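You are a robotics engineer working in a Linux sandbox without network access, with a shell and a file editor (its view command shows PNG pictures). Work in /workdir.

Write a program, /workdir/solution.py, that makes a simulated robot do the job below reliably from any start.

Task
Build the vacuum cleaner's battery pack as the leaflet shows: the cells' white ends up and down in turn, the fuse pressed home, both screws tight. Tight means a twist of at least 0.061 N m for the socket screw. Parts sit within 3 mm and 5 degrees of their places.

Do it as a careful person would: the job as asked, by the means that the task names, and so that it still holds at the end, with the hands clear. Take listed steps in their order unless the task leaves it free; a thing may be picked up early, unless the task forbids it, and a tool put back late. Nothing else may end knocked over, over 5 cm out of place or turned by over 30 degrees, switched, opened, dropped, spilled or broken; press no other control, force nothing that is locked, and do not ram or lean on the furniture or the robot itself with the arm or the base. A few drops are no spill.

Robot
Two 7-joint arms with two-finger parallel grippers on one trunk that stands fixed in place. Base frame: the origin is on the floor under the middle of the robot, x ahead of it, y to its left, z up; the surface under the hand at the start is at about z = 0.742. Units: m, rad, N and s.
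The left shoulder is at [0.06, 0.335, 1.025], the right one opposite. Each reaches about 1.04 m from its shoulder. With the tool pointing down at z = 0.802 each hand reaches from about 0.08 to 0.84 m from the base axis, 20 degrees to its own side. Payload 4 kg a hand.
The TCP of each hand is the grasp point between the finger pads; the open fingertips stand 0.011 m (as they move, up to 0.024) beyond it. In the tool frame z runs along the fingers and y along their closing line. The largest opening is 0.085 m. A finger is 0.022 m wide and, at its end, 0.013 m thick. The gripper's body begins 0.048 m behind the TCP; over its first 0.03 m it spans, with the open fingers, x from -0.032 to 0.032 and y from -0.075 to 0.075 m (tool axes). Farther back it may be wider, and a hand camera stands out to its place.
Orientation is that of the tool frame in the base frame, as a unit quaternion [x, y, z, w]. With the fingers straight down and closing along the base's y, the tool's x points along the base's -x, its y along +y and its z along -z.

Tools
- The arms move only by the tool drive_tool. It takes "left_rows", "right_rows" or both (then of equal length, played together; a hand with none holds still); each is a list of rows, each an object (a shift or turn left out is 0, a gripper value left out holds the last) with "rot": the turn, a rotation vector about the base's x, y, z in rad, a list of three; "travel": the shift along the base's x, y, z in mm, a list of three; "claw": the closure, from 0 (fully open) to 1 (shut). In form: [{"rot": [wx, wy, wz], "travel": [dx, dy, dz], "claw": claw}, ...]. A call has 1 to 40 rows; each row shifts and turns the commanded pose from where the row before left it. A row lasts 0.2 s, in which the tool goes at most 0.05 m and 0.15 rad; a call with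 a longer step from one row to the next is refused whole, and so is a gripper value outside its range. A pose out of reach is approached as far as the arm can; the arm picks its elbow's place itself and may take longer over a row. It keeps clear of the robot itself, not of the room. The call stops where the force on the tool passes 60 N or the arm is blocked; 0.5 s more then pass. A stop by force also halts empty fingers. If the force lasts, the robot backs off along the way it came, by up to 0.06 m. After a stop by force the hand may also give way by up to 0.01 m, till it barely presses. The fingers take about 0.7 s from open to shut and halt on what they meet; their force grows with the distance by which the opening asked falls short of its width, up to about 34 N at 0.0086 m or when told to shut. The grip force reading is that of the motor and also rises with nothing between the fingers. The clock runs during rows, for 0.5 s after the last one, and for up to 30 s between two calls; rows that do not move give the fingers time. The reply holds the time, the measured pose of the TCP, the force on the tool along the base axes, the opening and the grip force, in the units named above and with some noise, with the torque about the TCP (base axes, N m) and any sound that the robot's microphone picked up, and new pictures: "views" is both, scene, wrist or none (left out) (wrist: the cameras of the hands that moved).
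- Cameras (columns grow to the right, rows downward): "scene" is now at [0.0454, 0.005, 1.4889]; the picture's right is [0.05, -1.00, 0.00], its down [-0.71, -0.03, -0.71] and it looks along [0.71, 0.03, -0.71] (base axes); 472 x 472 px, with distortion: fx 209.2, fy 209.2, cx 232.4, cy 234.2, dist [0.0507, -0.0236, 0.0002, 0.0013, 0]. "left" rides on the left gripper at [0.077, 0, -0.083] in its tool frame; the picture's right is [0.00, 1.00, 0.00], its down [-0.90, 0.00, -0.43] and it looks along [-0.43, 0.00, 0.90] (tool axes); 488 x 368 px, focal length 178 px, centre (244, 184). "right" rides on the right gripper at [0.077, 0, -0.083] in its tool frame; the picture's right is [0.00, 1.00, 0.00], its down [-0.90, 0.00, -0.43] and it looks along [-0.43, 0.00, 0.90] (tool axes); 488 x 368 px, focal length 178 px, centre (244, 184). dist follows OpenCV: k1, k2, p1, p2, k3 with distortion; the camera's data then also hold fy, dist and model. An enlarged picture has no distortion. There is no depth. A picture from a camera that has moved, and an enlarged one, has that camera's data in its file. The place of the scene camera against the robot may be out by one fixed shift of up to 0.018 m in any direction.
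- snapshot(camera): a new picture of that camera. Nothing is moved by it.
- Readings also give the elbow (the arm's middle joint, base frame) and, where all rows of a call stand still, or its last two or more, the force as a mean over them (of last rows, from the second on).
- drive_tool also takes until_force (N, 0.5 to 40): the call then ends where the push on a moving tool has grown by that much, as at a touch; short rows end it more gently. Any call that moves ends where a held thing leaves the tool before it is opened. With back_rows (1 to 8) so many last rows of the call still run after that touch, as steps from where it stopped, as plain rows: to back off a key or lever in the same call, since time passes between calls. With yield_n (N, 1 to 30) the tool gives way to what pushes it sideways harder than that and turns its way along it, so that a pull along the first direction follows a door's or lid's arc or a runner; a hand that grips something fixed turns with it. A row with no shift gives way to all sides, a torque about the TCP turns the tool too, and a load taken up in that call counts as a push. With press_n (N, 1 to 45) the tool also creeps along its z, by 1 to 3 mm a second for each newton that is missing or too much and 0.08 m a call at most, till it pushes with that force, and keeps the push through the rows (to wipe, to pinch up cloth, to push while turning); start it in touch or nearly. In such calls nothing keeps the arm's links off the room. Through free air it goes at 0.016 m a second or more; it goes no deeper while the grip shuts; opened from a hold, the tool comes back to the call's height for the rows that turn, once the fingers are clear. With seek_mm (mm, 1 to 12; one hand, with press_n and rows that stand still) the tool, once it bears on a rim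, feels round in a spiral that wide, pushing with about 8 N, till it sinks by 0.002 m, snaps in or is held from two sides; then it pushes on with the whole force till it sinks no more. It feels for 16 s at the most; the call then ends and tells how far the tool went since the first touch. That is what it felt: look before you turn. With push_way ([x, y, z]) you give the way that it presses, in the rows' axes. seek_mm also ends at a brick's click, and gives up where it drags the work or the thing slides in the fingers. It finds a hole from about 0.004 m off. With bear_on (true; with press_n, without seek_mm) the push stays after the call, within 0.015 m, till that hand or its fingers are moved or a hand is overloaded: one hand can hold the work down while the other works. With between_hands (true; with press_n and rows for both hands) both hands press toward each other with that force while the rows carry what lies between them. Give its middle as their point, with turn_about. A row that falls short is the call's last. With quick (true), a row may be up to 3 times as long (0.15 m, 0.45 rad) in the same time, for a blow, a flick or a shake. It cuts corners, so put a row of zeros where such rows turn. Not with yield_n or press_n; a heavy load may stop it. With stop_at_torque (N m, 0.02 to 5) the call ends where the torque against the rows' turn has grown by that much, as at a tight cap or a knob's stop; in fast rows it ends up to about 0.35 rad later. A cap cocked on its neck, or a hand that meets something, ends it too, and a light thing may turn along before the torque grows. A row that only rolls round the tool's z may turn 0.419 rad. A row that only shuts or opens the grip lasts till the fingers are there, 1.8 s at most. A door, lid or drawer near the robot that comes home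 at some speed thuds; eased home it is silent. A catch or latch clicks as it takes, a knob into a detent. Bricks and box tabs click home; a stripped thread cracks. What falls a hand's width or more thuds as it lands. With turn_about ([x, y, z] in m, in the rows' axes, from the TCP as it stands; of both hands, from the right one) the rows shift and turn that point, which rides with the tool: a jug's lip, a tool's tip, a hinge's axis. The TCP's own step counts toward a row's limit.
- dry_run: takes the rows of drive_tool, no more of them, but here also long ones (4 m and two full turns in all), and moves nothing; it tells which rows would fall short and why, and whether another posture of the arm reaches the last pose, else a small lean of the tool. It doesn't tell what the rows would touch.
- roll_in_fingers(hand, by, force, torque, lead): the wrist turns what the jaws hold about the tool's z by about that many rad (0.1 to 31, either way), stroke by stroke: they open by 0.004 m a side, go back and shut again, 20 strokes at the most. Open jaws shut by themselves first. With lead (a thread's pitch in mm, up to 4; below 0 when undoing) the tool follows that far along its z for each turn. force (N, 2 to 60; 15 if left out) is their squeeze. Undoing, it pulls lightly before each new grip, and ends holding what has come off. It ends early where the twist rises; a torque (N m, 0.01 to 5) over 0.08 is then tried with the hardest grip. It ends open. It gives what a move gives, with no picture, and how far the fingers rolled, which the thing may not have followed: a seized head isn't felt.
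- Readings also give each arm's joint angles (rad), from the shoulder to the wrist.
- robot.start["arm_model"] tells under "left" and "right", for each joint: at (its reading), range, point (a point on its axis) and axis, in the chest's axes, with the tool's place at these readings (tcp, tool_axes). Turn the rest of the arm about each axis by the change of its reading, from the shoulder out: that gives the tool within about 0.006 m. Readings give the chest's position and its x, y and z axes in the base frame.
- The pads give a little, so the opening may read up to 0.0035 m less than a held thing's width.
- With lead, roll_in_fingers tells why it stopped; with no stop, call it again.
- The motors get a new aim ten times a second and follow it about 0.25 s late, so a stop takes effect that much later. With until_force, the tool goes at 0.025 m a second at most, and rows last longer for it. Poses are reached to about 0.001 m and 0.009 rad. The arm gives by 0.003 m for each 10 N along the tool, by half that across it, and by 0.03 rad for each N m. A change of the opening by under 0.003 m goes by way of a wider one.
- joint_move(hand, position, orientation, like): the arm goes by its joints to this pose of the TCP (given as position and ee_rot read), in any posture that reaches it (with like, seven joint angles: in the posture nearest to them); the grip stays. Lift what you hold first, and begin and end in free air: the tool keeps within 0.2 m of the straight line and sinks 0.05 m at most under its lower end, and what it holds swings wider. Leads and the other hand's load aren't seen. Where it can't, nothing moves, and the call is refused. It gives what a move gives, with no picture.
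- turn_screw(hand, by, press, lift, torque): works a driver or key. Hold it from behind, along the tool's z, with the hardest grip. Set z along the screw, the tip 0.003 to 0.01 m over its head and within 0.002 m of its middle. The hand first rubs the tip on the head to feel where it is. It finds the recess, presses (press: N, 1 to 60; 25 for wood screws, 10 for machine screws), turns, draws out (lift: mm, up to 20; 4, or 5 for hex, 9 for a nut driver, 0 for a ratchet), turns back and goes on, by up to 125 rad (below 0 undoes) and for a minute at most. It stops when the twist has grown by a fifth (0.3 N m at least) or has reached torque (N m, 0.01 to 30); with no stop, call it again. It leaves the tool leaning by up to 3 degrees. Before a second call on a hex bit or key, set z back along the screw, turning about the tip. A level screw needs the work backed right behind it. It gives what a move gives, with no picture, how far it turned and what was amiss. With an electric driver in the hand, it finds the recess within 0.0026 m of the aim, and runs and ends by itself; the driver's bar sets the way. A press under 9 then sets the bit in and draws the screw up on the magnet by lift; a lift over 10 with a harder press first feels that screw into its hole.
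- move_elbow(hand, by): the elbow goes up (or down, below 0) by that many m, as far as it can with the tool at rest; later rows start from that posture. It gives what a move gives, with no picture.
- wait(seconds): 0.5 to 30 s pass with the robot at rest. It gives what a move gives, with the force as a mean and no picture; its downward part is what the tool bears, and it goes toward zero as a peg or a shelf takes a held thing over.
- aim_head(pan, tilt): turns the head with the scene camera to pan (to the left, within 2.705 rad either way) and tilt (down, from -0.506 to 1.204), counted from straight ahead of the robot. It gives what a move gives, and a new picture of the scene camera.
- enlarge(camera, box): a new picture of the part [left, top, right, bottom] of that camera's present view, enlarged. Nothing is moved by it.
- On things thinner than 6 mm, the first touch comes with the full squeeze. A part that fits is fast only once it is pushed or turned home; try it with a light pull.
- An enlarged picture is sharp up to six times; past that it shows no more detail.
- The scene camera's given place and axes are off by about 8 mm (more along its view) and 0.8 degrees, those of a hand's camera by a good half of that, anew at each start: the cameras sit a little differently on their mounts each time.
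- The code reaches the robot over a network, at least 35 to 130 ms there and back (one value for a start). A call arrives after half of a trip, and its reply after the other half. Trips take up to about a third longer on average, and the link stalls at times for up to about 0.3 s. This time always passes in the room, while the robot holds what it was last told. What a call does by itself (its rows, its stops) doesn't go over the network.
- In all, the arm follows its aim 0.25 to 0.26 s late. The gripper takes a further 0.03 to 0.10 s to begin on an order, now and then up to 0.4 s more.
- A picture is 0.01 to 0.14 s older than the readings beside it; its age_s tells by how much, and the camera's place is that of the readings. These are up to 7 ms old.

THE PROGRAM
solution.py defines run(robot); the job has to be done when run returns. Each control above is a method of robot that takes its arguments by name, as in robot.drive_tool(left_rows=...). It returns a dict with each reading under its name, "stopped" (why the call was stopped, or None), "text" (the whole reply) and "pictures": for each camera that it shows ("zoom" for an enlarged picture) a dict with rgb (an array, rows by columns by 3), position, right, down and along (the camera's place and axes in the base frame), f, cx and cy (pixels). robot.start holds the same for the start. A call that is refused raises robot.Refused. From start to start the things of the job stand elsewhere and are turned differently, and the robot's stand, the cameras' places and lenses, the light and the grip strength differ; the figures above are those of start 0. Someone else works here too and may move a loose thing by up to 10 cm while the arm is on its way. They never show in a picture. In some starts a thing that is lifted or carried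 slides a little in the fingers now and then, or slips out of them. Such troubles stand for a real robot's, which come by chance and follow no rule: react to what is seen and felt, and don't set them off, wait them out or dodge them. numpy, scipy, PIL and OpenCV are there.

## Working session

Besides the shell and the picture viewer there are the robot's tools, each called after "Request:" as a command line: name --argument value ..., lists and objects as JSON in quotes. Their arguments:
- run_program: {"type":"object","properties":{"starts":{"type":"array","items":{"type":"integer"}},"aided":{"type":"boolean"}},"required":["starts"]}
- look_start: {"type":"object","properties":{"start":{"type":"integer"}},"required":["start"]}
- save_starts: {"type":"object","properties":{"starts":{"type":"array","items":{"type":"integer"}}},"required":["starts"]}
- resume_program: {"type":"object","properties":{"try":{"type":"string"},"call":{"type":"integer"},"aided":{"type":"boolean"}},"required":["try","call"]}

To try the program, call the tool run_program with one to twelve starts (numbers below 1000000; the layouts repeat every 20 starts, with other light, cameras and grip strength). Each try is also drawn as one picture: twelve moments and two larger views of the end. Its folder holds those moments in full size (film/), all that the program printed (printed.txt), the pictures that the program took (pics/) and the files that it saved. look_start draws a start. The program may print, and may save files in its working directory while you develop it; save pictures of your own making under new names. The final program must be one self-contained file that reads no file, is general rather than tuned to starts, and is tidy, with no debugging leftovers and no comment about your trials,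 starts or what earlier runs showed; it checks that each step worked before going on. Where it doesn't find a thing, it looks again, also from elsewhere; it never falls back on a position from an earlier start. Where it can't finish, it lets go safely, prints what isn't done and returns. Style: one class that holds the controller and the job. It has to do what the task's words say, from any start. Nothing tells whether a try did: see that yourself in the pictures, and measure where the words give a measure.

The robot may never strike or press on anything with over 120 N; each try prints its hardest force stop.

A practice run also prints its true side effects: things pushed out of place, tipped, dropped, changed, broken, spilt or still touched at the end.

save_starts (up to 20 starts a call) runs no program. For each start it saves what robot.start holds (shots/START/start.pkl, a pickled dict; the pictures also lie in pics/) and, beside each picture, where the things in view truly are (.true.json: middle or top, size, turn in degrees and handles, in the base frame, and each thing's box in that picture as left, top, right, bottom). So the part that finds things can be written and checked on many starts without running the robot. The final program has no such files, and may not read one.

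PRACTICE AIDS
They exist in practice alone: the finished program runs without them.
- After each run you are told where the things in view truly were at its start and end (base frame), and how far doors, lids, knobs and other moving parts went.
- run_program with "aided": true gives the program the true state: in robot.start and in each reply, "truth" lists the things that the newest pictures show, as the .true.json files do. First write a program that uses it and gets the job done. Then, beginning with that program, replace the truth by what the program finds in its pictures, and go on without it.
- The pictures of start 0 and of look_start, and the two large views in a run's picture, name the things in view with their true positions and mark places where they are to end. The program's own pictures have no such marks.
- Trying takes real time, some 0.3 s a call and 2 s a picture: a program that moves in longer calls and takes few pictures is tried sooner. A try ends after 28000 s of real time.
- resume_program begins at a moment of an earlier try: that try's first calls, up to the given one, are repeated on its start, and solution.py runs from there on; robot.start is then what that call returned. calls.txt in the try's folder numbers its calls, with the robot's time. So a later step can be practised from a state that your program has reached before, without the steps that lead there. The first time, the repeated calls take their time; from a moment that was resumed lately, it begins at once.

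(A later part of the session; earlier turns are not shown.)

```bash
cd /workdir; cat src/a_head* src/b_parts* src/c_motion*
```

```text
"""Builds the vacuum cleaner's battery pack with two arms.

Lengths are in mm and heights count from the work mat. Poses are 4 x 4 matrices.
A part's own frame has x along its length and z up, with the origin under its middle.
"""
import itertools
import math
from collections import Counter
from types import SimpleNamespace

import cv2
import numpy as np
from numpy.linalg import inv, norm
from scipy.spatial.transform import Rotation

PI = math.pi
HANDS = ('left', 'right')
OTHER = {'left': 'right', 'right': 'left'}
SIDE = {'left': 1, 'right': -1}
Setback = RuntimeError


def shift(x=0.0, y=0.0, z=0.0):
    pose = np.eye(4)
    pose[:3, 3] = x, y, z
    return pose


def turn(x=0.0, y=0.0, z=0.0):
    pose = np.eye(4)
    pose[:3, :3] = Rotation.from_rotvec([x, y, z]).as_matrix()
    return pose


def carry(pose, points):
    """The points, given in the frame of the pose, in the frame that the pose is given in."""
    return np.asarray(points, float) @ pose[:3, :3].T + pose[:3, 3]


def step_between(start, goal):
    """The shift and the rotation vector that lead from one pose to another."""
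    return goal[:3, 3] - start[:3, 3], Rotation.from_matrix(goal[:3, :3] @ start[:3, :3].T).as_rotvec()


def turned_in_place(pose, rotation):
    """The pose, turned about its own origin by a rotation vector."""
    return shift(*pose[:3, 3]) @ turn(*rotation) @ shift(*-pose[:3, 3]) @ pose


def heading(pose):
    """The turn about z that points the same way as a pose."""
    return turn(z=math.atan2(pose[1, 0], pose[0, 0]))


def wrap(angle):
    return (angle + PI) % (2 * PI) - PI


def unit(vectors):
    return vectors / (norm(vectors, axis=-1, keepdims=True) + 1e-12)


def swing(source, target):
    """The shortest rotation vector that turns one direction into another."""
    axis = np.cross(source, target)
    return unit(axis) * math.atan2(norm(axis), np.dot(source, target))


def penalty(value, easy, limit):
    """A cost that is nothing up to the easy value, grows towards the limit and is endless past it."""
    share = (value - easy) / (limit - easy)
    return math.inf if share > 1 else 5 * max(share, 0) ** 2


def ways(count):
    """That many turns about z, evenly spread."""
    return [turn(z=2 * PI * index / count) for index in range(count)]


def kind(name):
    """The name of a thing without its number."""
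    return name.rstrip(' 123456')


def tip_length(opening):
    """How far the fingertips stand beyond the TCP."""
    return 24 - (opening / 2 - 5) ** 2 / 108


def solid(paint, size, low, high, at=(0, 0), top=None, top_at=None, radius=0.0, facets=3):
    """An upright convex body: a box of a size (length, width) or a round one of a diameter.

    Its top may have another size and middle. It keeps its face planes, and points along its edges
    with their directions and the normals of the two faces that meet there.
    """
    rings = []
    for measure, middle, height in ((size, at, low), (top or size, top_at or at, high)):
        round_body = np.isscalar(measure)
        half = np.broadcast_to(measure, 2) / 2
        corner = half[0] if round_body else radius
        count = 2 * facets if round_body else facets if radius else 1
        angles = (np.arange(4 * count) + 0.5) * PI / 2 / count
        spokes = np.stack([np.cos(angles), np.sin(angles)], 1)
        ring = middle + np.sign(spokes) * (half - corner) + spokes * corner / math.cos(PI / 4 / count)
        rings.append(np.column_stack([ring, np.full(len(ring), height)]))
    bottom, crown = rings
    walls = unit(np.cross(np.roll(bottom, -1, 0) - bottom, crown - bottom))
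    up = np.tile([0.0, 0.0, 1.0], (len(walls), 1))
    starts = np.vstack([bottom, crown, bottom])
    runs = np.vstack([np.roll(bottom, -1, 0), np.roll(crown, -1, 0), crown]) - starts
    faces = np.stack([np.vstack([walls] * 3), np.vstack([-up, up, np.roll(walls, 1, 0)])], 1)
    lengths = norm(runs, axis=1)
    counts = np.round(lengths / (0.4 + 0.012 * max(np.max(size), high - low))).astype(int)
    counts[:2 * len(walls)] = np.maximum(counts[:2 * len(walls)], 1)
    edge = np.repeat(np.arange(len(runs)), counts)
    share = np.concatenate([(np.arange(n) + 0.5) / n for n in counts if n])
    return SimpleNamespace(
        paint=paint, corners=np.vstack(rings), normals=np.vstack([walls, [[0, 0, -1], [0, 0, 1]]]),
        offsets=np.r_[(walls * bottom).sum(1), -low, high],
        points=starts[edge] + share[:, None] * runs[edge], directions=unit(runs)[edge], faces=faces[edge])


def mark(paint, size, height, at=(0, 0), **shape):
    """A flat patch, or the mouth of a hole, that shows on a level face."""
    return solid(paint, size, height - 0.03, height + 0.03, at, **shape)


def edge_on(body, eye):
    """Whether a solid is a flat patch that is seen at too low an angle to make it out."""
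    return sum(body.offsets[-2:]) < 0.1 and abs(body.normals[-1] @ unit(eye - body.corners[0])) < 0.25


def placed(solids, pose):
    """The solids, moved to a pose."""
    turned = pose[:3, :3].T
    return [SimpleNamespace(paint=body.paint, corners=carry(pose, body.corners), points=carry(pose, body.points),
                            normals=body.normals @ turned, offsets=body.offsets + body.normals @ turned @ pose[:3, 3],
                            directions=body.directions @ turned, faces=body.faces @ turned) for body in solids]


def corners(solids):
    return np.vstack([body.corners for body in solids])


def gap(solids, points):
    """How far each point lies outside of the solids; below zero where it is inside."""
    return np.min([(points @ body.normals.T - body.offsets).max(1) for body in solids], axis=0)


def cloud(solids):
    """Points that are spread over the faces of the solids."""
    points = [corners(solids)]
    for body in solids:
        low, high = body.corners.min(0), body.corners.max(0)
        pitch = max(high - low) / 8
        steps = [np.linspace(start, end, int((end - start) / pitch) + 2) for start, end in zip(low, high)]
        grid = np.stack(np.meshgrid(*steps), -1).reshape(-1, 3)
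        points.append(grid[np.abs(gap([body], grid) + pitch / 2) < pitch / 2 + 0.01])
    return np.vstack(points)


def gripper(opening):
    """The solids of a hand, in its tool frame."""
    tip, pad = tip_length(opening), opening / 2
    solids = [solid('dark', (128, 90), -260, -135, (26, 0), radius=25), solid('dark', (30, 26), -115, -81, (83, 0)),
              solid('dark', (92, 76), -200, -83, (-8, 0), radius=20), solid('dark', (64, 84), -100, -48)]
    for side in (-1, 1):
        solids += [solid('dark', (22, 13), tip - 37, tip, (0, side * (pad + 6.5))),
                   solid('dark', (39, 50), -48, tip - 37, (0, side * 50), (27, 25), (0, side * (pad + 12.5))),
                   solid('dark', (39, 50), -95, -48, (0, side * 50))]
    return solids


def cast(solids, origins, directions):
    """For each ray, the index of the first solid that it meets (-1 if none) and how far along."""
    first, reach = np.full(len(directions), -1), np.full(len(directions), np.inf)
    for index, body in enumerate(solids):
        rate = directions @ body.normals.T + 1e-12
        along = (body.offsets - origins @ body.normals.T) / rate
        enter = np.where(rate < 0, along, -np.inf).max(1)
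        hit = (enter < np.where(rate > 0, along, np.inf).min(1)) & (enter < reach) & (enter > 0)
        first[hit], reach[hit] = index, enter[hit]
    return first, reach


def sample(image, pixels):
    """The image at these pixels (an array with two leading axes); zero outside of it."""
    pixels = pixels.astype(np.float32)
    return cv2.remap(image, pixels[..., 0], pixels[..., 1], cv2.INTER_LINEAR)


DOWN = turn(y=PI)
CAMERA_MOUNT = shift(77, 0, -83.3) @ turn(y=-0.4444) @ turn(z=PI / 2)
LINE_OF_SIGHT = np.linspace([8, 0, 5], [77, 0, -125], 12)
FOCAL_LENGTH = 178.5
PICTURE_SIZE = np.array([488, 368])
CLEAR_OF_FINGERS = [101, 0, 387, 215]
FULL_OPENING = 85.2
UPPER_ARM, FOREARM, WRIST_LENGTH = 421, 314, 310
GRID_PITCH = 50
STAGE = 60
HOOD_TOP = 99
SCREW_PRESS = 8
TWIST = 0.11
TRIES = 6

POCKETS = [-52.5, -31.5, -10.5, 10.5, 31.5, 52.5]
POSTS = [-75, 75]
PEGS = [-46, 36]
FUSE_SLOT = -14
CELLS = [f'cell {number}' for number in (1, 3, 5, 2, 4, 6)]
SCREWS = ['screw 1', 'screw 2']
PARTS = ['lower carrier', *CELLS, 'upper carrier', 'board', 'fuse', 'hood', *SCREWS]
STEPS = [('survey', 'work area'), *[('install', name) for name in PARTS], *[('tighten', name) for name in SCREWS],
         ('stow', 'driver')]
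CORNERS = list(itertools.product((-1, 1), repeat=2))

SHAPES = {
    'base': [solid('dark', (170.4, 39.8), 0, 9.8, radius=4), solid('orange', (13, 18), 2, 9, (-91.5, 0))]
    + [body for x in POSTS for body in (
        solid('dark', 11.2, 9.8, 96.7, (x, 0)), solid('dark', (8, 3), 9.8, 82, (x * 1.053, 0)),
        solid('dark', (3, 34), 9.8, 82, (x, 0)), solid('dark', (3, 34), 82, 96, (x, 0), top=(3, 19)))]
    + [mark('light', (6, 1.8), 9.8, (x, -16.6)) for x in POCKETS]
    + [mark('light', (1.8, 6), 9.8, (x, -16.6)) for x in POCKETS[::2]],
    'jig': [solid('yellow', (36.5, 13.3), 0, 7, (80.25 * x, 27.35 * y)) for x, y in CORNERS]
    + [solid('yellow', (12.8, 24), 0, 7, (92.1 * x, 22 * y)) for x, y in CORNERS],
    'lower carrier': [solid('dark', (130, 24.9), 0, 13, radius=3)] + [mark('metal', 19.5, 13, (x, 0)) for x in POCKETS],
    'upper carrier': [solid('light', (130, 24.7), 0, 10.3, radius=3), mark('red', (7.2, 23.8), 10.3, (-60.2, 0))]
    + [solid('metal', 3, 10.3, 17, (x, 0)) for x in PEGS] + [mark('metal', 19, 0, (x, 0)) for x in POCKETS],
    'board': [solid('green', (111.4, 23.7), 0, 1.6), solid('light', (11.7, 19.8), 1.6, 9.6, (49.2, 0)),
              solid('dark', (23.6, 11.4), 1.6, 8.6, (FUSE_SLOT, 0))]
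    + [mark('metal', 4.2, z, (x, 0)) for x in PEGS for z in (0, 1.6)],
    'cell': [solid('blue', 17.7, 0, 50.3), solid('light', 17.7, 50.3, 65)],
    'fuse': [solid('yellow', (18.5, 4.8), 6, 17.7)] + [solid('metal', (5, 0.8), 0, 6, (x, 0)) for x in (-4.5, 4.5)],
    'hood': [solid('red', (170, 39.8), 0, 86.5, radius=4.8),
             solid('red', (170, 39.8), 86.5, 89, top=(167, 37), radius=4.8)]
    + [mark('metal', 5.2, 89, (x, 0)) for x in POSTS]
    + [label for way in ways(2) for label in placed([mark('dark', (84, 34), 19.9, (0, 34))], way @ turn(x=PI / 2))],
    'screw': [solid('metal', 8.4, 16, 21), solid('metal', 4.8, 0, 16),
              mark('light', 7.3, 21), mark('metal', 4.4, 21.05)],
    'driver': [solid('dark', 23, 84, 125.6, facets=1), solid('orange', 18.1, 62.5, 74, top=23.2, facets=1),
               solid('orange', 23.1, 74, 84, facets=1), solid('orange', 23.1, 125.6, 138.3, facets=1),
               solid('orange', 23.1, 138.3, 145, top=14, facets=1),
               solid('metal', 4.7, 11, 62.5), solid('dark', 3.5, 0, 11)],
    'stand': [solid('dark', 58, 0, 8), solid('dark', 20, 8, 46)],
}


def lying(shape, **rotation):
    """The pose of a shape that is turned over and rests on the mat."""
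    body = carry(turn(**rotation), corners(SHAPES[shape]))
    return shift(*-(body.min(0) + body.max(0))[:2] / 2, -body[:, 2].min()) @ turn(**rotation)


# The ways in which each thing usually rests, and with them those in which it may land after a fall.
RESTING = {
    'base': [shift()], 'lower carrier': [shift()], 'upper carrier': [shift()], 'hood': [shift()],
    'board': [shift(), shift(z=13), shift(z=9.2) @ turn(x=PI)],
    'cell': [shift(-32.5, 0, 13) @ turn(y=PI / 2)],
    'fuse': [shift(0, 9, 2.5) @ turn(x=PI / 2)],
    'screw': [shift()],
    'driver': [shift(z=8)], 'stand': [shift()], 'jig': [shift()],
}
ON_PEGS = 0.497
FALLEN = {
    'lower carrier': [{'x': PI}, {'x': PI / 2}], 'hood': [{'x': PI}, {'x': PI / 2}],
    'upper carrier': [{'x': side * angle} for side in (-1, 1) for angle in (PI - ON_PEGS, PI / 2)],
    'board': [{'x': side * (PI / 2 + 0.24)} for side in (-1, 1)],
    'cell': [{'y': PI / 2}, {}, {'x': PI}], 'fuse': [{'y': PI / 2}], 'screw': [{'y': 1.44}, {'x': PI}],
    'driver': [{'y': PI / 2}],
}
ANY_WAY = {shape: poses + [lying(shape, **rotation) for rotation in FALLEN.get(shape, [])]
           for shape, poses in RESTING.items()}


def extent(name, pose):
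    """The corners of a thing at a pose."""
    return carry(pose, corners(SHAPES[kind(name)]))


def at_height(name, pose, height):
    """The pose of a thing, raised or lowered till its lowest point is at a height."""
    return shift(z=height - extent(name, pose)[:, 2].min()) @ pose


def nearest_rest(shape, pose):
    """The way of resting on the mat that has the same side up as a pose."""
    return max(ANY_WAY[shape], key=lambda rest: rest[2, :3] @ pose[2, :3] - rest[2, 3] / 1e4)


# Each colour: paint, log red/green, log blue/green, log brightness against the mat, spread of hue and of brightness.
COLOURS = [
    ('mat', -0.19, 0.15, -0.1, 0.035, 0.5), ('mat', -0.13, 0.10, 0.25, 0.03, 0.25),
    ('dark', 0.0, 0.03, -0.9, 0.05, 0.5), ('light', 0.0, -0.03, 0.55, 0.05, 0.3),
    ('light', -0.05, 0.03, 0.85, 0.08, 0.15),
    ('green', -0.69, -0.41, -0.2, 0.15, 0.5), ('green', -0.3, -0.2, 0.2, 0.07, 0.4),
    ('blue', -0.6, 0.55, -0.2, 0.15, 0.5), ('tan', 0.17, -0.28, 0.2, 0.06, 0.4),
    ('yellow', 0.18, -1.05, 0.25, 0.17, 0.4), ('yellow', 0.1, -0.6, 0.6, 0.1, 0.3),
    ('yellow', 0.05, -0.32, 0.7, 0.06, 0.15), ('orange', 0.52, -0.73, 0.0, 0.14, 0.5),
    ('red', 0.93, 0.01, -0.7, 0.16, 0.5), ('red', 0.4, 0.0, 0.0, 0.1, 0.5)]
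PAINTS = sorted({colour[0] for colour in COLOURS})
MAP_PITCH = 2
WORK_AREA = np.array([[-170, -470], [370, 450]])
NEARBY = np.array([[-170, -170], [170, 170]])
SYMMETRY = {'lower carrier': 2, 'hood': 2, 'fuse': 2, 'driver': 8, 'jig': 2, 'stand': 24, 'cell': 24, 'screw': 24}
PLACINGS = {'lower carrier': 2, 'hood': 2, 'fuse': 2, 'cell': 2, 'screw': 12}
BULKY = ['hood', 'board', 'upper carrier']
NUDGES = [(0, 0), (0, 0), (1.2, 0), (-1.2, 0), (0, 1.2), (0, -1.2), (0, 0)]

# How far a fit may shift a thing along x, y and z, and turn it about them.
LEVEL = [10, 10, 0.05, 0.001, 0.001, 0.3]
LEANING = [10, 10, 1, 0.02, 0.02, 0.3]
TILTED = [10, 10, 8, 0.2, 0.2, 0.3]
IN_HOLE = [1, 1, 1, 0.005, 0.005, 0.01]
IN_PACK = [2, 2, 0.3, 0.005, 0.005, 0.03]
CLEAR_FIT, GOOD_FIT, FAIR_FIT = 0.85, 0.52, 0.38

# Where fits begin: for a thing that may lie on others, for one that may lean, and for one that may have slid in a grip.
RISES = [0, 14, 40, 72]
JOLTS = [jolt for side in (-1, 1)
         for jolt in (shift(z=6 * side), shift(x=21 * side), turn(x=0.3 * side), turn(y=0.12 * side))]
SLIDES = [(0, 0), (0, 6), (0, -6), (5, 0), (-5, 0), (0, 13), (0, 19)]

# For each part: how far above its seat it first meets it, the force that it goes in with, how wide it may feel
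# for its way in, and the point on which it is pressed home, with the force for that.
FITTING = {
    'lower carrier': (6, 6, 3, (0, 0, 13), 10),
    'cell': (11, 5, 3, None, 0),
    'upper carrier': (7, 5, 0, (-5, 0, 10.3), 10),
    'board': (7, 4, 0, (FUSE_SLOT, 0, 8.6), 6),
    'fuse': (7, 14, 0, (0, 0, 17.7), 20),
    'hood': (88, 8, 3, (0, 0, 89), 12),
    'screw': (8, 3, 3, None, 0),
    'driver': (38, 5, 3, None, 0),
}


def grasps(shape, frame, tips, width, opening, offsets=(0,), tilts=(0, -10, 10, -20, 20), skews=(0,), around=1, cost=0):
    """Ways to hold a part, each with the tool's pose in the part's frame and a cost for a poor hold.

    The frame gives the tool's axes, and the fingertips reach to the point tips. The tool may move from there along
    its x, tilt about its closing line and stand at several angles around the part's z. It may also come in askew,
    to keep clear of something beside the part, which then squares up between the pads.
    """
    pad = np.mgrid[-10.5:11, 0:1, -36.5:0].reshape(3, -1).T + [0, width / 2 - 0.9, 0]
    solids = gripper(opening) + gripper(width)[4:]
    points, back, found = cloud(solids), shift(z=-tip_length(width)), []
    for way, offset, tilt, skew, flip in itertools.product(
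            ways(2 * around)[:around], offsets, np.radians(tilts), np.radians(skews), ways(2)):
        end = way @ shift(*tips) @ frame @ shift(offset, 0, -11 * abs(math.sin(tilt))) @ turn(y=tilt) @ flip
        area = (gap(SHAPES[shape], carry(end, pad)) < 0).sum() + 1e-3
        found.append(SimpleNamespace(
            pose=end @ back, entry=end @ turn(x=skew) @ back, width=width, opening=opening,
            solids=solids, points=points, cost=cost + 100 / area + abs(offset) / 12 + 8 * abs(tilt) + 50 * abs(skew)))
    return found


ALONG = (0, -15, 15, -30, 30, -45, 45)
NEAR_ENDS = {'offsets': (-42, 42), 'tilts': (0, -20, 20)}
LAST_RESORT = {'tilts': (0,), 'cost': 15}
SIDEWAYS = turn(y=PI / 2)
CROSSWISE = SIDEWAYS @ turn(z=PI / 2)
BY_ITS_ENDS = turn(z=-PI / 2) @ SIDEWAYS
GRASPS = {
    'lower carrier': grasps('lower carrier', DOWN, (0, 0, 7), 24.9, 38, ALONG)
    + grasps('lower carrier', DOWN, (0, 0, 7), 24.9, 36, ALONG, (0,), (-10, 10))
    + grasps('lower carrier', shift(), (0, 0, 10), 24.9, 38, **NEAR_ENDS)
    + grasps('lower carrier', turn(x=PI / 2), (0, -3, 6.5), 13, 26, **NEAR_ENDS),
    'upper carrier': grasps('upper carrier', DOWN, (0, 0, 1.5), 24.7, 38, ALONG)
    + grasps('upper carrier', DOWN, (0, 0, 4), 24.7, 32, ALONG, (0,), (-7, 7))
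    + [grasp for side in (-1, 1)
       for grasp in grasps('upper carrier', turn(x=side * ON_PEGS), (0, -3.3 * side, 11.3), 26.4, 39, **NEAR_ENDS)
       + grasps('upper carrier', turn(x=side * PI / 2), (0, -3 * side, 5.15), 10.3, 24, (-22, 55), (0, -20, 20))],
    'board': grasps('board', DOWN, (FUSE_SLOT, 0, 2.6), 11.4, 22)
    + grasps('board', DOWN, (FUSE_SLOT, 0, 3.5), 11.4, 20, tilts=(0,), skews=(-7, 7))
    + grasps('board', shift(), (25, 0, 5.6), 23.7, 34, (0, -8, 8))
    + [grasp for side in (-1, 1)
       for grasp in grasps('board', turn(x=side * PI / 2), (49.2, -side, 4.8), 9.6, 22, tilts=(0, -20, 20))],
    'cell': grasps('cell', SIDEWAYS, (3, 0, 32.5), 17.7, 21.5, (-11, 11), (0, -10, 10))
    + grasps('cell', DOWN, (0, 0, 43), 17.7, 32, tilts=(0,)) + grasps('cell', shift(), (0, 0, 22), 17.7, 32, tilts=(0,))
    + grasps('cell', SIDEWAYS, (3, 0, 32.5), 17.7, 23, (-28, 28), **LAST_RESORT)
    + grasps('cell', CROSSWISE, (0, 0, 32.5), 65, 76, (0, -7, 7), **LAST_RESORT),
    'fuse': grasps('fuse', BY_ITS_ENDS, (0, -2.1, 0), 18.5, 28, tilts=(0, 5, 10, 20))
    + grasps('fuse', BY_ITS_ENDS, (0, -2.1, 0), 18.5, 28, (-6, -12, -18), (0, -5, 5, -10, 10, -20, 20))
    + grasps('fuse', turn(x=PI / 2), (0, -1.8, 8.85), 17.7, 27, tilts=(0,), cost=3)
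    + grasps('fuse', DOWN, (0, 0, 12), 4.8, 16, tilts=(0,)) + grasps('fuse', SIDEWAYS, (1, 0, -1), 4.8, 16, tilts=(0,))
    + grasps('fuse', turn(x=PI / 2), (0, -1.8, 8.85), 17.7, 25, (-9, 9), **LAST_RESORT)
    + [grasp for side in (-1, 1) for grasp in grasps(
        'fuse', turn(y=side * 0.75) @ turn(x=PI / 2), (side, -1.8, 8.85), 24, 31, (0, -7, 7), **LAST_RESORT)],
    'hood': grasps('hood', DOWN, (0, 0, 62), 39.8, 56, (0, -20, 20, -40, 40), skews=(0, -7, 7))
    + grasps('hood', shift(), (0, 0, 27), 39.8, 56, (0, -40, 40), (0, -20, 20))
    + [grasp for x in (-84, 84) for angle, y, z in ((0.52, -5.4, 13), (0.73, -7.9, 9.5), (0.94, -9.2, 5))
       for grasp in grasps('hood', turn(x=angle) @ turn(z=PI / 2), (x, y, z), 2, 16, tilts=(0,))],
    'screw': grasps('screw', DOWN, (0, 0, 10), 8.4, 19, around=6)
    + grasps('screw', turn(y=0.13) @ SIDEWAYS, (1.4, 0, -3.5), 4.8, 15, tilts=(0,))
    + grasps('screw', shift(), (0, 0, 7), 4.8, 15, tilts=(0,), around=3)
    + grasps('screw', turn(y=0.13) @ SIDEWAYS, (3.5, 0, 25), 8.4, 17, **LAST_RESORT)
    + grasps('screw', turn(y=0.13) @ CROSSWISE, (2.8, 0, 10.5), 21, 30, (0, -7, 7), **LAST_RESORT),
    'driver': grasps('driver', DOWN, (0, 0, 90), 23, 42, tilts=(0,), around=4)
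    + grasps('driver', DOWN, (0, 0, 103), 23, 42, tilts=(0,), around=4, cost=1)
    + grasps('driver', SIDEWAYS, (8, 0, 80), 23, 42, tilts=(0, 20, 30), around=4, cost=5)
    + grasps('driver', SIDEWAYS, (0, 0, 105), 23, 30, (0, -24, 24), **LAST_RESORT),
}


class BatteryPackJob:
    """Controls the robot through the whole job."""

    def __init__(self, robot):
        self.robot = robot
        self.readings = dict(robot.start)
        self.origin = np.array([0.0, 0.0, 742.0])
        self.mounts = {hand: CAMERA_MOUNT for hand in HANDS}
        self.reading_errors = {hand: [] for hand in HANDS}
        self.hues = {hand: np.zeros((320, 320)) for hand in HANDS}
        self.area = self.clutter = None
        self.places = {}
        self.first_places = {}
        self.load = None
        self.tried = None
        self.failures = Counter()
        self.done = set()

    # ---- moving the arms ----

    def send(self, control, **arguments):
        """Calls a control of the robot, and raises a setback where the load is lost or an arm is held up."""
        reply = getattr(self.robot, control)(**arguments)
        self.readings.update(reply)
        stop, load = reply['stopped'] or '', self.load
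        if 'left the tool' in stop:
            self.readings.update(self.robot.wait(seconds=2))
        if load and not self.holds(load.hand, load.grasp):
            self.places[load.name], self.load = at_height(load.name, self.carried(), 0), None
            raise Setback(f'the {load.name} has slipped out of the {load.hand} hand')
        if any(words in stop for words in ('left the tool', 'passed its limit', 'was blocked')):
            raise Setback(stop)
        return reply

    def pose(self, hand):
        error = np.median(self.reading_errors[hand] or [np.zeros(3)], axis=0)
        pose = shift(*np.array(self.readings[hand + '_position']) * 1000 - error - self.origin)
        pose[:3, :3] = Rotation.from_quat(self.readings[hand + '_ee_rot']).as_matrix()
        return pose

    def opening(self, hand):
        return self.readings[hand + '_width'] * 1000

    def holds(self, hand, grasp):
        return abs(self.opening(hand) - grasp.width) < min(3.5, 0.7 * grasp.width)

    def roll(self, hand):
        """How far the last joint is turned from the middle of its range, anticlockwise as seen from behind."""
        return -SIDE[hand] * self.readings[hand + '_joint angles'][6]

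    def shoulder(self, hand):
        return np.array([60, 335 * SIDE[hand], 1025]) - self.origin

    def bearing(self, hand, point):
        """The direction in which a point lies from a shoulder."""
        x, y = np.asarray(point)[:2] - self.shoulder(hand)[:2]
        return math.atan2(y, x)

    def stretch(self, hand, pose):
        """How far the wrist is from the shoulder at a pose."""
        return norm(carry(pose, [0, 0, -WRIST_LENGTH]) - self.shoulder(hand))

    @staticmethod
    def lean_and_yaw(pose):
        """A tool's attitude as its lean away from straight down and its turn about the vertical."""
        lean = swing([0, 0, -1], pose[:3, 2])
        upright = turn(*-lean) @ pose
        return lean, math.atan2(-upright[1, 0], -upright[0, 0])

    def upright(self, pose, point):
        """A pose at a point with the fingers straight down, turned like another pose."""
        return shift(*point) @ turn(z=self.lean_and_yaw(pose)[1]) @ DOWN

    def wrist_angles(self, hand, pose):
        """How far the wrist is bent, and rolled from the middle of its range, at a pose with the elbow up."""
        way = carry(pose, [0, 0, -WRIST_LENGTH]) - self.shoulder(hand)
        reach = norm(way)
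        drop = math.acos(np.clip((FOREARM ** 2 + reach ** 2 - UPPER_ARM ** 2) / (2 * FOREARM * reach), -1, 1))
        forearm = math.cos(drop) * way / reach + math.sin(drop) * unit(way * way[2] - [0, 0, reach ** 2])
        x, y, z = forearm @ pose[:3, :3]
        return math.acos(z), math.atan2(y, x)

    def strain(self, hand, pose):
        """A cost for a pose near the limits of an arm."""
        stretch, (bend, twist) = self.stretch(hand, pose), self.wrist_angles(hand, pose)
        return (penalty(stretch, 690, 727) + penalty(stretch, 300, 258) + penalty(abs(twist), 2.3, 2.85)
                + penalty(bend, 0.4, 0.1) + penalty(bend, 1.8, 2.05))

    def hand_at(self, hand, point, twist=0.0):
        """A pose at a point with the fingers straight down and the wrist rolled from the middle of its range."""
        return shift(*point) @ turn(z=self.bearing(hand, point) + PI + twist) @ DOWN

    def within_reach(self, hand, pose):
        """The pose, leaned about the TCP as far as the arm needs to get there."""
        bearing = self.bearing(hand, pose[:3, 3])
        outward = np.array([math.sin(bearing), -math.cos(bearing), 0]) * 0.02
        for _ in range(30):
            stretch = self.stretch(hand, pose)
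            if 265 < stretch < 722:
                break
            pose = turned_in_place(pose, outward if stretch > 500 else -outward)
        return pose

    def drive(self, paths, step=45, opening=None, **options):
        """Leads the hands through their lists of poses; gives the reason for a stop."""
        rows, sweep = {hand: [] for hand in paths}, 0.44 if options.get('quick') else 0.148
        for hand, path in paths.items():
            for start, goal in zip([self.pose(hand)] + path, path):
                travel, rotation = step_between(start, goal)
                count = math.ceil(max(norm(travel) / step, norm(rotation) / sweep, 1e-6))
                rows[hand] += [{'travel': (travel / count).tolist(), 'rot': (rotation / count).tolist()}] * count
            if opening is not None:
                rows[hand][0] = dict(rows[hand][0], claw=max(0.0, 1 - opening / FULL_OPENING))
        length = max(map(len, rows.values()))
        for first in range(0, length, 40):
            part = {hand + '_rows': (rows[hand] + [{}] * length)[first:min(first + 40, length)] for hand in rows}
            stop = self.send('drive_tool', **part, **options)['stopped']
            if stop:
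                return stop
        return None

    def move(self, hand, *path, **options):
        return self.drive({hand: list(path)}, **options)

    def settle(self, hand, goal, tolerance=0.4):
        """Takes out what the friction in the joints has left of the way to the goal."""
        for _ in range(4):
            pose = self.pose(hand)
            travel, rotation = step_between(pose, goal)
            if norm(travel) < tolerance and norm(rotation) < tolerance / 50:
                return
            self.move(hand, shift(*travel * 0.8) @ turned_in_place(pose, rotation * 0.8))
        if norm(step_between(self.pose(hand), goal)[0]) > 4:
            raise Setback(f'the {hand} hand does not get to its place')

    def set_opening(self, hand, opening):
        self.send('drive_tool', **{hand + '_rows': [{'claw': max(0.0, 1 - opening / FULL_OPENING)}]})

    def raised(self, hand, pose):
        """The pose, lifted till the hand and its load pass over all that stands on the mat."""
        solids = gripper(FULL_OPENING) + gripper(0)
        if self.load and self.load.hand == hand:
            solids += placed(SHAPES[kind(self.load.name)], self.load.pose)
        tallest = 110 if self.load and self.load.name == 'driver' else 153
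        return shift(z=max(0, tallest + 25 - carry(pose, corners(solids))[:, 2].min())) @ pose

    def route(self, hand, goal):
        """Poses that lead up, across and to above the goal, with the wrist within its range."""
        start = self.pose(hand)
        (lean, yaw), (goal_lean, goal_yaw) = self.lean_and_yaw(start), self.lean_and_yaw(goal)
        sweep = self.wrist_angles(hand, goal)[1] - self.roll(hand)
        sweep += self.bearing(hand, goal[:3, 3]) - self.bearing(hand, start[:3, 3])
        sweep += wrap(goal_yaw - yaw - sweep)
        way = goal[:3, 3] - start[:3, 3]
        path = []
        for share in np.linspace(0, 1, 2 + int(max(abs(sweep) / 0.58, norm(way) / 180))):
            attitude = turn(*lean + share * (goal_lean - lean)) @ turn(z=yaw + share * sweep) @ DOWN
            path.append(self.within_reach(hand, self.raised(hand, shift(*start[:3, 3] + share * way) @ attitude)))
        return path

    def travel(self, hand, goal, **options):
        self.move(hand, *self.route(hand, goal), goal, **options)

    def feel(self, hand, goal, force=8, step=5):
        """Moves slowly towards the goal; tells whether the tool met something on the way."""
        return bool(self.move(hand, goal, step=step, until_force=force))

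    def bear(self, hand, force, **options):
        """Has a hand that is in touch or nearly so push down with a force."""
        self.send('drive_tool', **{hand + '_rows': [{}] * 3}, press_n=force, push_way=[0, 0, -1], **options)

    def stand_by(self, hand, work=None):
        """Takes a hand to its own side, clear of where the other will work, and has it watch the base."""
        x, y = self.places['base'][:2, 3]
        room = 245 if work is None else max(245, SIDE[hand] * (work[1] - y) + 260)
        goal = shift(x + STAGE / 2, y + SIDE[hand] * room, 290) @ turn(z=-SIDE[hand] * PI / 2) @ DOWN @ turn(y=-0.75)
        travel, rotation = step_between(self.pose(hand), goal)
        if SIDE[hand] * travel[1] > 15 or work is None and norm(travel) + 100 * norm(rotation) > 30:
            self.travel(hand, goal)

    def untangle(self, hand):
        """Brings an arm that stands in an unusual posture into the one that the routes count on."""
        usual = np.array([0.0, 0.3, 0.0, 1.5, 0.0, 1.3, 0.0])
        if np.abs(self.readings[hand + '_joint angles'] - usual)[:6].max() > 1.7:
            pose = self.hand_at(hand, [400, 335 * SIDE[hand], 380])
            self.move(hand, shift(*pose[:3, 3] - self.pose(hand)[:3, 3]) @ self.pose(hand))
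            self.send('joint_move', hand=hand, position=((pose[:3, 3] + self.origin) / 1000).tolist(),
                      orientation=Rotation.from_matrix(pose[:3, :3]).as_quat().tolist(), like=usual.tolist())
```

```bash
cd /workdir; cat src/d_vision*
```

```text
    # ---- seeing ----

    def hue_of_mat(self, hand, hues):
        """The hue that the mat has for a camera: the commonest one in its first views."""
        if self.area is None:
            self.hues[hand] += np.histogram2d(*hues.T, 320, [[-0.8, 0.8]] * 2)[0]
        commonest = cv2.GaussianBlur(self.hues[hand], (0, 0), 2).argmax()
        return (np.array(divmod(commonest, 320)) + 0.5) / 200 - 0.8

    def develop(self, hand, picture):
        """A view: the picture with its camera, and for each paint how likely each pixel shows it."""
        frame = shift(*picture['position'] * 1000 - self.origin)
        axes = np.column_stack([picture[axis] for axis in ('right', 'down', 'along')])
        frame[:3, :3] = Rotation.from_matrix(axes).as_matrix()
        image = picture['rgb'].astype(np.float32) + 6
        red, green, blue = cv2.split(np.log(cv2.GaussianBlur(image, (0, 0), 0.9)))
        hue = np.stack([red - green, blue - green], -1)
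        hue -= self.hue_of_mat(hand, hue[(green > 4) & (image.max(-1) < 250)])
        green -= np.median(np.r_[green[norm(hue, axis=-1) < 0.04], np.full(3000, 4.7)])
        paints = {paint: 0 for paint in PAINTS}
        for paint, *tint, light, spread, light_spread in COLOURS:
            off = ((hue + COLOURS[0][1:3] - tint) ** 2).sum(-1) / spread ** 2 + ((green - light) / light_spread) ** 2
            paints[paint] += ((1 + off / 8) ** -5.5 / spread ** 2 / light_spread).astype(np.float32)
        paints['light'] += 1e4 * (image.min(-1) > 240)
        total = sum(paints.values()) + 1e-3
        paints = {paint: share / total for paint, share in paints.items()}
        usual = cv2.medianBlur(picture['rgb'][..., 1].copy(), 21) + 6.0
        glitter = np.abs(np.log(image[..., 1] / usual)) * 4 - 0.6
        paints['metal'] = np.clip(glitter, 1 - paints['mat'], 1).astype(np.float32)
        hands = placed(gripper(self.opening(hand))[3:], self.pose(hand))
        hands += placed(gripper(self.opening(OTHER[hand])), self.pose(OTHER[hand]))
        return SimpleNamespace(hand=hand, tool=frame @ inv(CAMERA_MOUNT), hands=hands, image=image, paints=paints,
                               focus=picture['f'], centre=np.array([picture['cx'], picture['cy']]) - 0.5)

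    def look(self, hands, points=None):
        """A view from each of the hands at rest, enlarged to the points or else to all that the fingers leave free."""
        self.send('wait', seconds=0.5)
        views = []
        for hand in hands:
            box = CLEAR_OF_FINGERS
            if points is not None:
                seen = carry(inv(self.pose(hand) @ self.mounts[hand]), points)
                pixels = PICTURE_SIZE / 2 + FOCAL_LENGTH * seen[:, :2] / np.maximum(seen[:, 2:], 30)
                low, high = (np.clip(end, 0, PICTURE_SIZE) for end in (pixels.min(0), pixels.max(0)))
                half = PICTURE_SIZE / 2 * np.clip(((high - low + 24) / PICTURE_SIZE).max(), 1 / 6, 0.7)
                middle = np.clip((low + high) / 2, half, PICTURE_SIZE - half)
                box = np.rint(np.r_[middle - half, middle + half]).astype(int).tolist()
            views.append(self.develop(hand, self.send('enlarge', camera=hand, box=box)['pictures']['zoom']))
            reading = np.array(self.readings[hand + '_position']) * 1000 - self.origin
            self.reading_errors[hand].append(reading - views[-1].tool[:3, 3])
        return views

    def camera(self, view):
        return view.tool @ self.mounts[view.hand]

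    def project(self, view, points):
        seen = carry(inv(self.camera(view)), points)
        return view.centre + view.focus * seen[..., :2] / np.maximum(seen[..., 2:], 1)

    def rays(self, view, pixels):
        seen = np.column_stack([(pixels - view.centre) / view.focus, np.ones(len(pixels))])
        return unit(seen @ self.camera(view)[:3, :3].T)

    def calibrate(self, views):
        """Finds how the cameras sit on the hands, from the grid on the mat; tells whether all views agree with it."""
        lines = []
        for view in views:
            red = view.image[..., 0]
            ridge = cv2.GaussianBlur(red, (0, 0), 0.7) / cv2.GaussianBlur(red, (0, 0), 2) - 1
            plain = cv2.erode(cv2.blur(view.paints['mat'], (7, 7)), np.ones((7, 7))) > 0.6
            rows, columns = np.nonzero(plain & (ridge > 0.02))
            lines.append((np.column_stack([columns, rows]), np.sqrt(np.minimum(ridge[rows, columns], 0.08) - 0.02)))

        def on_mat(guess):
            for hand, change in zip(HANDS, guess[3:].reshape(2, 6)):
                self.mounts[hand] = CAMERA_MOUNT @ shift(*change[:3]) @ turn(*change[3:] / 300)
            spots = []
            for view, (pixels, _) in zip(views, lines):
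                eye, rays = self.camera(view)[:3, 3], self.rays(view, pixels)
                spots.append(eye - rays * eye[2] / rays[:, 2:] - self.places['base'][:3, 3])
            return carry(turn(z=guess[2] / 300), np.vstack(spots))[:, :2] - guess[:2]

        def misses(guess):
            return (on_mat(guess) + GRID_PITCH / 2) % GRID_PITCH - GRID_PITCH / 2

        guess = np.zeros(15)
        strength = np.concatenate([weights for _, weights in lines])
        guess[:2] = np.angle(strength @ np.exp(2j * PI * on_mat(guess) / GRID_PITCH)) * GRID_PITCH / 2 / PI
        for width in np.geomspace(9, 1, 16):
            off = misses(guess)
            slopes = np.stack([(wrap((misses(guess + step) - off) * 2 * PI / GRID_PITCH)).ravel()
                               for step in np.eye(15) * 0.01], 1) * GRID_PITCH / 2 / PI / 0.01
            weights = (strength[:, None] ** 2 * np.exp(-0.5 * (off / width) ** 2)).ravel()
            weighted = slopes.T * weights
            guess -= 1.5 * np.linalg.solve(weighted @ slopes + np.eye(15) * 0.01, weighted @ off.ravel())
        on_lines = np.split(np.abs(misses(guess)).min(1) < 1.5, np.cumsum([len(pixels) for pixels, _ in lines])[:-1])
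        return all(hits.sum() > 0.5 * len(hits) + 300 for hits in on_lines)

    def in_line(self, view, solids, others):
        """Those of the other solids that show close to the solids in a view."""
        pixels = self.project(view, corners(solids))
        low, high = pixels.min(0) - 25, pixels.max(0) + 25
        spreads = [self.project(view, body.corners) for body in others]
        return [body for body, spread in zip(others, spreads)
                if (spread.max(0) > low).all() and (spread.min(0) < high).all()]

    def outline(self, view, solids, others):
        """The points where the solids should stand out in a view, with the way out and the paints on both sides."""
        eye = self.camera(view)[:3, 3]
        solids = [body for body in solids if not edge_on(body, eye)]
        points, directions, faces = (np.concatenate([getattr(body, field) for body in solids])
                                     for field in ('points', 'directions', 'faces'))
        owners = np.repeat(np.arange(len(solids)), [len(body.points) for body in solids])
        facing = np.einsum('nfk,nk->nf', faces, eye - points) > 0
        pixels = self.project(view, points)
        keep = (facing[:, 0] != facing[:, 1]) & ((pixels > 4) & (pixels < PICTURE_SIZE - 5)).all(1)
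        points, owners = points[keep], owners[keep]
        outward = unit(np.cross(directions[keep], points - eye))
        outward *= np.sign((outward * faces[keep].sum(1)).sum(1, keepdims=True))
        scene = solids + others
        inner, _ = cast(scene, eye, unit(points - 0.3 * outward - eye))
        outer, reach = cast(scene, eye, unit(points + 1.0 * outward - eye))
        paints = np.array([body.paint for body in scene] + ['mat'])
        keep = (inner == owners) & (reach > norm(points - eye, axis=1) - 4) & (paints[inner] != paints[outer])
        return points[keep], outward[keep], paints[inner][keep], paints[outer][keep]

    def edges(self, view, points, outward, inner, outer, span):
        """How far out from each outline point the edge lies, how clearly it shows, and whether it can show at all."""
        pixel = norm(points - self.camera(view)[:3, 3], axis=1, keepdims=True) / view.focus
        pace = np.maximum(span / 12, 0.7 * pixel)
        offsets = np.arange(-16, 17) * pace
        pixels = self.project(view, points[:, None] + offsets[..., None] * outward[:, None])
        colours = sample(view.image, pixels)
        change = norm(colours[:, 5:-3] - colours[:, 3:-5], axis=-1) / np.sqrt(colours[:, 4:-4].sum(-1) + 50)
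        evidence = np.where(np.isin(inner, ('metal', 'light')) | (outer == 'metal'), 0.5, 0.15)[:, None]
        showing = np.ones(len(points))
        for paint in set(PAINTS) & {*inner, *outer}:
            share = sample(view.paints[paint], pixels)
            sense = (inner == paint) * 1.0 - (outer == paint)
            evidence = evidence + np.maximum(sense[:, None] * (share[:, :-8] - share[:, 8:]), 0)
            showing -= 0.85 * (inner == paint) * share[:, [12, 20]].min(1)
        strength = change / (change + 2) * evidence * (colours[:, 8:, 0] * colours[:, :-8, 0] > 0)
        peaks = (change[:, 1:-1] >= change[:, :-2]) & (change[:, 1:-1] > change[:, 2:])
        rated = strength[:, 1:-1] * peaks * np.exp(-0.5 * (offsets[:, 5:-5] / np.maximum(span, 3 * pixel)) ** 2 * 3)
        rows, best = np.arange(len(points)), rated.argmax(1)
        before, at, after = (change[rows, best + k] for k in range(3))
        fine = np.clip((before - after) / (2 * (before - 2 * at + after) - 1e-6), -0.5, 0.5)
        clarity = np.minimum(strength[rows, best + 1] * peaks[rows, best] / 0.4, 1)
        return offsets[rows, best + 5] + fine * pace[:, 0], clarity, showing, pixel[:, 0]

    def fit(self, shape, pose, views, others, slack, pivot=None, span=8.0):
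        """Moves a shape until its outline lies on the edges in the views; gives its pose and the share that fits.

        The slack tells how far it may plausibly shift along and turn about the axes of the pivot.
        """
        if pivot is None:
            pivot = shift(*carry(pose, SHAPES[shape][0].corners.mean(0)))
        change, fitted = np.zeros(6), pose
        scenes = [(view, self.in_line(view, placed(SHAPES[shape], pose), others + view.hands)) for view in views]
        for width in np.r_[np.geomspace(span, 0.8, 6), 0.8]:
            solids = placed(SHAPES[shape], fitted)
            outlines = [(view, self.outline(view, solids, scene)) for view, scene in scenes]
            found = [(*line[:3], *self.edges(view, *line, width)) for view, line in outlines if len(line[0])]
            if not found:
                return pose, 0.0
            points, outward, paints, offsets, clarity, showing, pixel = map(np.concatenate, zip(*found))
            levers = np.hstack([outward @ pivot[:3, :3], np.cross(points - pivot[:3, 3], outward) @ pivot[:3, :3]])
            step, prior, noise = np.zeros(6), np.array(slack, float) ** -2, 0.2 * width + 0.4 * pixel
            for _ in range(5):
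                weights = clarity / (1 + ((offsets - levers @ step) / noise / 2) ** 2) ** 2 / noise ** 2 / 6
                weighted = levers.T * weights
                step = np.linalg.solve(weighted @ levers + np.diag(prior), weighted @ offsets - prior * change)
            change += step
            fitted = pivot @ shift(*change[:3]) @ turn(*change[3:]) @ inv(pivot) @ pose
        agreed = showing * clarity * (np.abs(offsets - levers @ step) < 0.6 + 0.7 * pixel)
        overall = agreed.sum() / (showing.sum() + 5)
        groups = [paints == paint for paint in set(paints)] + list((outward @ fitted[:3, :3]).T ** 4)
        weakest = min((agreed @ group + 4 * overall) / (showing @ group + 4) for group in groups)
        return fitted, (overall + weakest) / 2

    def best_fit(self, shape, poses, *arguments):
        """The best of the fits that begin at these poses."""
        best = None, -1
        for pose in poses:
            if best[1] < CLEAR_FIT:
                best = max(best, self.fit(shape, pose, *arguments), key=lambda result: result[1])
        return best

    def surroundings(self, *but):
        """The solids of all things whose places are known."""
        return [body for name, pose in self.places.items() if name not in but
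                for body in placed(SHAPES[kind(name)], pose)]

    def masks(self, views, solids):
        """For each view, an image that is 0 where the solids show and 1 elsewhere."""
        masks = [np.ones(view.image.shape[:2], np.float32) for view in views]
        for (view, mask), body in itertools.product(zip(views, masks), solids):
            pixels = self.project(view, body.corners).clip(-5000, 5000)
            cv2.fillConvexPoly(mask, cv2.convexHull(pixels.round().astype(np.int32)), 0)
        return masks

    def from_above(self, view, image, area, height):
        """An image of a view as a map of an area (its two corners) at a height."""
        frame = inv(self.camera(view)) @ shift(*area[0], height)
        lens = np.array([[view.focus, 0, view.centre[0]], [0, view.focus, view.centre[1]], [0, 0, 1]])
        return cv2.warpPerspective(image, lens @ frame[:3, [1, 0, 3]] * [MAP_PITCH, MAP_PITCH, 1],
                                   np.rint((area[1] - area[0])[::-1] / MAP_PITCH).astype(int),
                                   flags=cv2.WARP_INVERSE_MAP | cv2.INTER_LINEAR)

    def chart(self, views, masks, paint, area, height):
        """Two maps: how much the views agree on a paint at a height, and how well they see each place."""
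        total = sum(self.from_above(view, np.dstack([view.paints[paint] * mask, mask]), area, height)
                    for view, mask in zip(views, masks))
        return total[..., 0] / (total[..., 1] + 0.15), total[..., 1] / (total[..., 1] + 0.15)

    def candidates(self, shape, views, hidden, area, rests):
        """The likeliest poses of a shape with their scores, by the paints that it would show from above.

        The hood's tall walls spread beyond its top in slanting views; the mat that shows at its foot trims them off.
        """
        masks, found = self.masks(views, hidden), []
        for rest in rests:
            solids = placed(SHAPES[shape], rest)
            half = int(max(norm(body.corners[:, :2], axis=1).max() for body in solids) / MAP_PITCH) + 6
            spots = np.mgrid[-half:half + 1, -half:half + 1, 100:101].reshape(3, -1).T * MAP_PITCH
            first, depth = (result.reshape(2 * half + 1, -1)
                            for result in cast(solids, spots, np.tile([0, 0, -1], (len(spots), 1))))
            paints = np.array([body.paint for body in solids] + ['mat'])[first]
            paints[(first >= 0) & (solids[0].paint == 'metal')] = 'metal'
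            shares = {paint: np.sqrt(np.mean(paints == paint)) for paint in set(paints.flat) - {'mat'}}
            charts = {paint: self.chart(views, masks, paint, area, np.mean(100 * MAP_PITCH - depth[paints == paint]))
                      for paint in shares}
            agreed, seen = charts[max(shares, key=shares.get)]
            if shape == 'hood':
                agreed *= (1 - self.chart(views, masks, 'mat', area, corners(solids)[:, 2].min() + 3)[0]) ** 2
            body = (first >= 0).astype(np.float32)
            ring = cv2.dilate(body, np.ones((9, 9))) - cv2.dilate(body, np.ones((3, 3)))

            def mean_under(chart, stamp, yaw):
                stamp = cv2.warpAffine(np.float32(stamp), cv2.getRotationMatrix2D((half, half), yaw, 1), stamp.shape)
                return cv2.filter2D(chart, -1, stamp / stamp.sum(), borderType=cv2.BORDER_CONSTANT)

            yaws = np.arange(0, 360 / (SYMMETRY.get(shape, 1) if abs(rest[2, 2]) > 0.9 else 1), min(15, 220 / half))
            scores = []
            for yaw in yaws:
                matches = [shares[paint] * mean_under(charts[paint][0] ** 2, paints == paint, yaw) for paint in shares]
                match = np.sqrt(np.abs(sum(matches) * matches[np.argmax(list(shares.values()))]))
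                scores.append(match * mean_under(seen - agreed, ring, yaw) ** 2 / (mean_under(seen, body, yaw) + 0.2))
            scores = np.array(scores) / math.sqrt(sum(shares.values()) * max(shares.values()))
            for _ in range(4):
                turned, *spot = np.unravel_index(scores.argmax(), scores.shape)
                pose = shift(*area[0] + np.array(spot) * MAP_PITCH) @ turn(z=math.radians(yaws[turned])) @ rest
                found.append((scores.max(), pose))
                rows, columns = (slice(max(index - half // 2, 0), index + half // 2 + 1) for index in spot)
                scores[np.cos(np.radians(yaws - yaws[turned])) > 0, rows, columns] = 0
        return sorted(found, key=lambda entry: -entry[0])

    def find(self, name, views, area, rests=RESTING, hints=()):
        """Searches an area of the mat for a thing; gives its likely poses with their quality, the best first."""
        shape, others = kind(name), self.surroundings(name)
        candidates = self.candidates(shape, views, others, area, rests[shape])[:5]
        top = candidates[0][0] + 1e-6
        starts = [entry for entry in candidates if entry[0] > top / 2] + [(1.2 * top, hint) for hint in hints]
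        results = []
        for score, pose in starts:
            pose, quality = self.fit(shape, pose, views, others, LEVEL)
            results.append((quality * (score / top) ** 0.3, quality, pose))
        return [(pose, quality) for _, quality, pose in sorted(results, key=lambda entry: -entry[0])]

    def find_fallen(self, name, views, area, hints):
        """The pose and quality of a thing that may lie any way up, on top of other things or leaning on them."""
        shape, others = kind(name), self.surroundings(name)
        alike = self.surroundings(name, *[other for other in self.places if kind(other) != shape])

        def rated(start, slack=TILTED, span=8):
            pose, quality = self.fit(shape, start, views, others, slack, span=span)
            solids = placed(SHAPES[shape], pose)
            count, whole = (sum(len(self.outline(view, solids, scene + view.hands)[0]) for view in views)
                            for scene in (others, []))
            quality = quality * min(1, 2.5 * count / (whole + 1)) - 0.04 * max(0, -2 - corners(solids)[:, 2].min())
            return SimpleNamespace(pose=pose, quality=quality, evidence=(quality - 0.45) * count)

        found = [rated(hint) for hint in hints]
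        for rise in RISES:
            hidden = alike + [body for body in others if body.corners[:, 2].max() > rise + 3]
            for rest in ANY_WAY[shape]:
                candidates = self.candidates(shape, views, hidden, area, [shift(z=rise) @ rest])
                found += [rated(pose) for score, pose in candidates[:2] if score > 0.12]
            best = max(found, key=lambda result: result.quality)
            if best.quality > CLEAR_FIT:
                break
        for span in (8, 2.5):
            ground = best.pose @ inv(nearest_rest(shape, best.pose))
            found = [best] + [rated(ground @ way @ rest, span=span) for rest in ANY_WAY[shape] for way in ways(2)]
            best = max(found, key=lambda result: result.evidence)
            rest = nearest_rest(shape, best.pose)
            found = [best] + [rated(best.pose @ inv(rest) @ jolt @ rest, span=span) for jolt in JOLTS]
            best = max(found, key=lambda result: result.quality)
        ground = best.pose @ inv(rest)
        level = rated(shift(*ground[:2, 3]) @ heading(ground) @ rest, LEVEL)
        best = level if level.quality > best.quality - (0.015 if shape in BULKY else 0.05) else best
        return best.pose, best.quality

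    def overview(self, middle, twists):
        """Views from both hands, which turn above the two halves of the work area."""
        views = []
        for twist in twists:
            spots = {hand: self.hand_at(hand, [*middle + [0, 205 * side], 250], twist * side)
                     for hand, side in SIDE.items()}
            self.drive({hand: self.route(hand, spot @ turn(y=-0.26)) for hand, spot in spots.items()})
            views += self.look(HANDS)
        return views

    def close_views(self, name, pose, stances):
        """Views of the place where a thing is thought to be, with the hand turned and shifted as the stances say."""
        body = extent(name, pose)
        middle = np.r_[body.mean(0)[:2], (240 if self.load else 190) + 0.8 * body[:, 2].max()]
        hand = 'left' if middle[1] > self.places['base'][1, 3] - 30 else 'right'
        self.stand_by(OTHER[hand], middle)
        views = []
        for twist, *offset in stances:
            self.travel(hand, self.within_reach(hand, self.hand_at(hand, middle, twist) @ shift(*offset)))
            views += self.look([hand])
        return views

    def recognise(self, name, pose, hints=()):
        """Looks for a thing near a pose from four sides. If it is there, notes its place and gives the views."""
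        views = self.close_views(name, pose, [(0, -35, -45), (0, -35, 45)])
        found, quality = self.find(name, views, pose[:2, 3] + NEARBY, ANY_WAY, [pose])[0]
        middle = found if quality > FAIR_FIT else pose
        views += self.close_views(name, middle, [(-2.1, 10), (2.1, 10)])
        found, quality = self.fit(kind(name), found, views, self.surroundings(name), LEVEL)
        if quality < CLEAR_FIT or found[2, :3] @ RESTING[kind(name)][0][2, :3] < 0.9:
            found, quality = self.find_fallen(name, views, middle[:2, 3] + NEARBY, [found, pose, *hints])
        if quality < GOOD_FIT:
            return []
        self.places[name] = found
        return views

    def locate(self, name, hints=()):
        """Looks for a thing where it was last, and then all over the work area; gives the views that show it."""
        if views := self.recognise(name, self.places[name], hints):
            return views
        for ahead, twists in ((50, (2.25, 0.75, -0.75, -2.25)), (0, (-1.5, 0, 1.5, 2.7))):
            views = self.overview(self.places['base'][:2, 3] + [ahead, 0], twists)
            for pose, _ in self.find(name, views, self.area, ANY_WAY)[:3]:
                if views := self.recognise(name, pose):
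                    return views
        raise Setback(f'the {name} is nowhere to be seen')

    def find_base(self):
        """Finds the base in its jig and calibrates the cameras; gives views of all around it."""
        for middle in ((450, 50), (400, -100), (400, 200)):
            views = self.overview(np.array(middle), [2.25])
            area = middle + np.array([[-220, -300], [220, 300]])
            self.places = {'base': self.candidates('jig', views, [], area, RESTING['jig'])[0][1]}
            views = self.overview(self.places['base'][:2, 3] + [50, 0], (2.25, 0.75, -0.75, -2.25))
            if self.calibrate(views):
                jig, quality = self.fit('jig', self.places['base'], views, self.surroundings(), LEVEL, span=12)
                self.places['jig'] = jig
                self.places['base'], _ = self.best_fit(
                    'base', [jig @ way for way in ways(2)], views, self.surroundings('base'), LEVEL, None, 2)
                if quality > GOOD_FIT:
                    return views
        raise Setback('the base is nowhere to be seen')

    def survey(self, _):
        """Finds the base, the loose parts and the fixtures around them."""
        for hand in HANDS:
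            self.untangle(hand)
        views = self.find_base()
        self.area = WORK_AREA + self.places['base'][:2, 3]
        self.places['stand'] = self.find('stand', views, self.area)[0][0]
        self.places['driver'] = self.places['stand'] @ RESTING['driver'][0]
        for name in ('hood', 'board'):
            self.places[name] = self.find(name, views, self.area)[0][0]
            views += self.locate(name)
        for name in ['upper carrier', 'lower carrier', *CELLS, 'fuse', *SCREWS]:
            self.places[name], quality = self.find(name, views, self.area)[0]
            if quality < GOOD_FIT:
                self.locate(name)
        self.places.update(zip(CELLS, sorted((self.places[name] for name in CELLS), key=lambda pose: -pose[1, 3])))
        self.chart_clutter(views)
```

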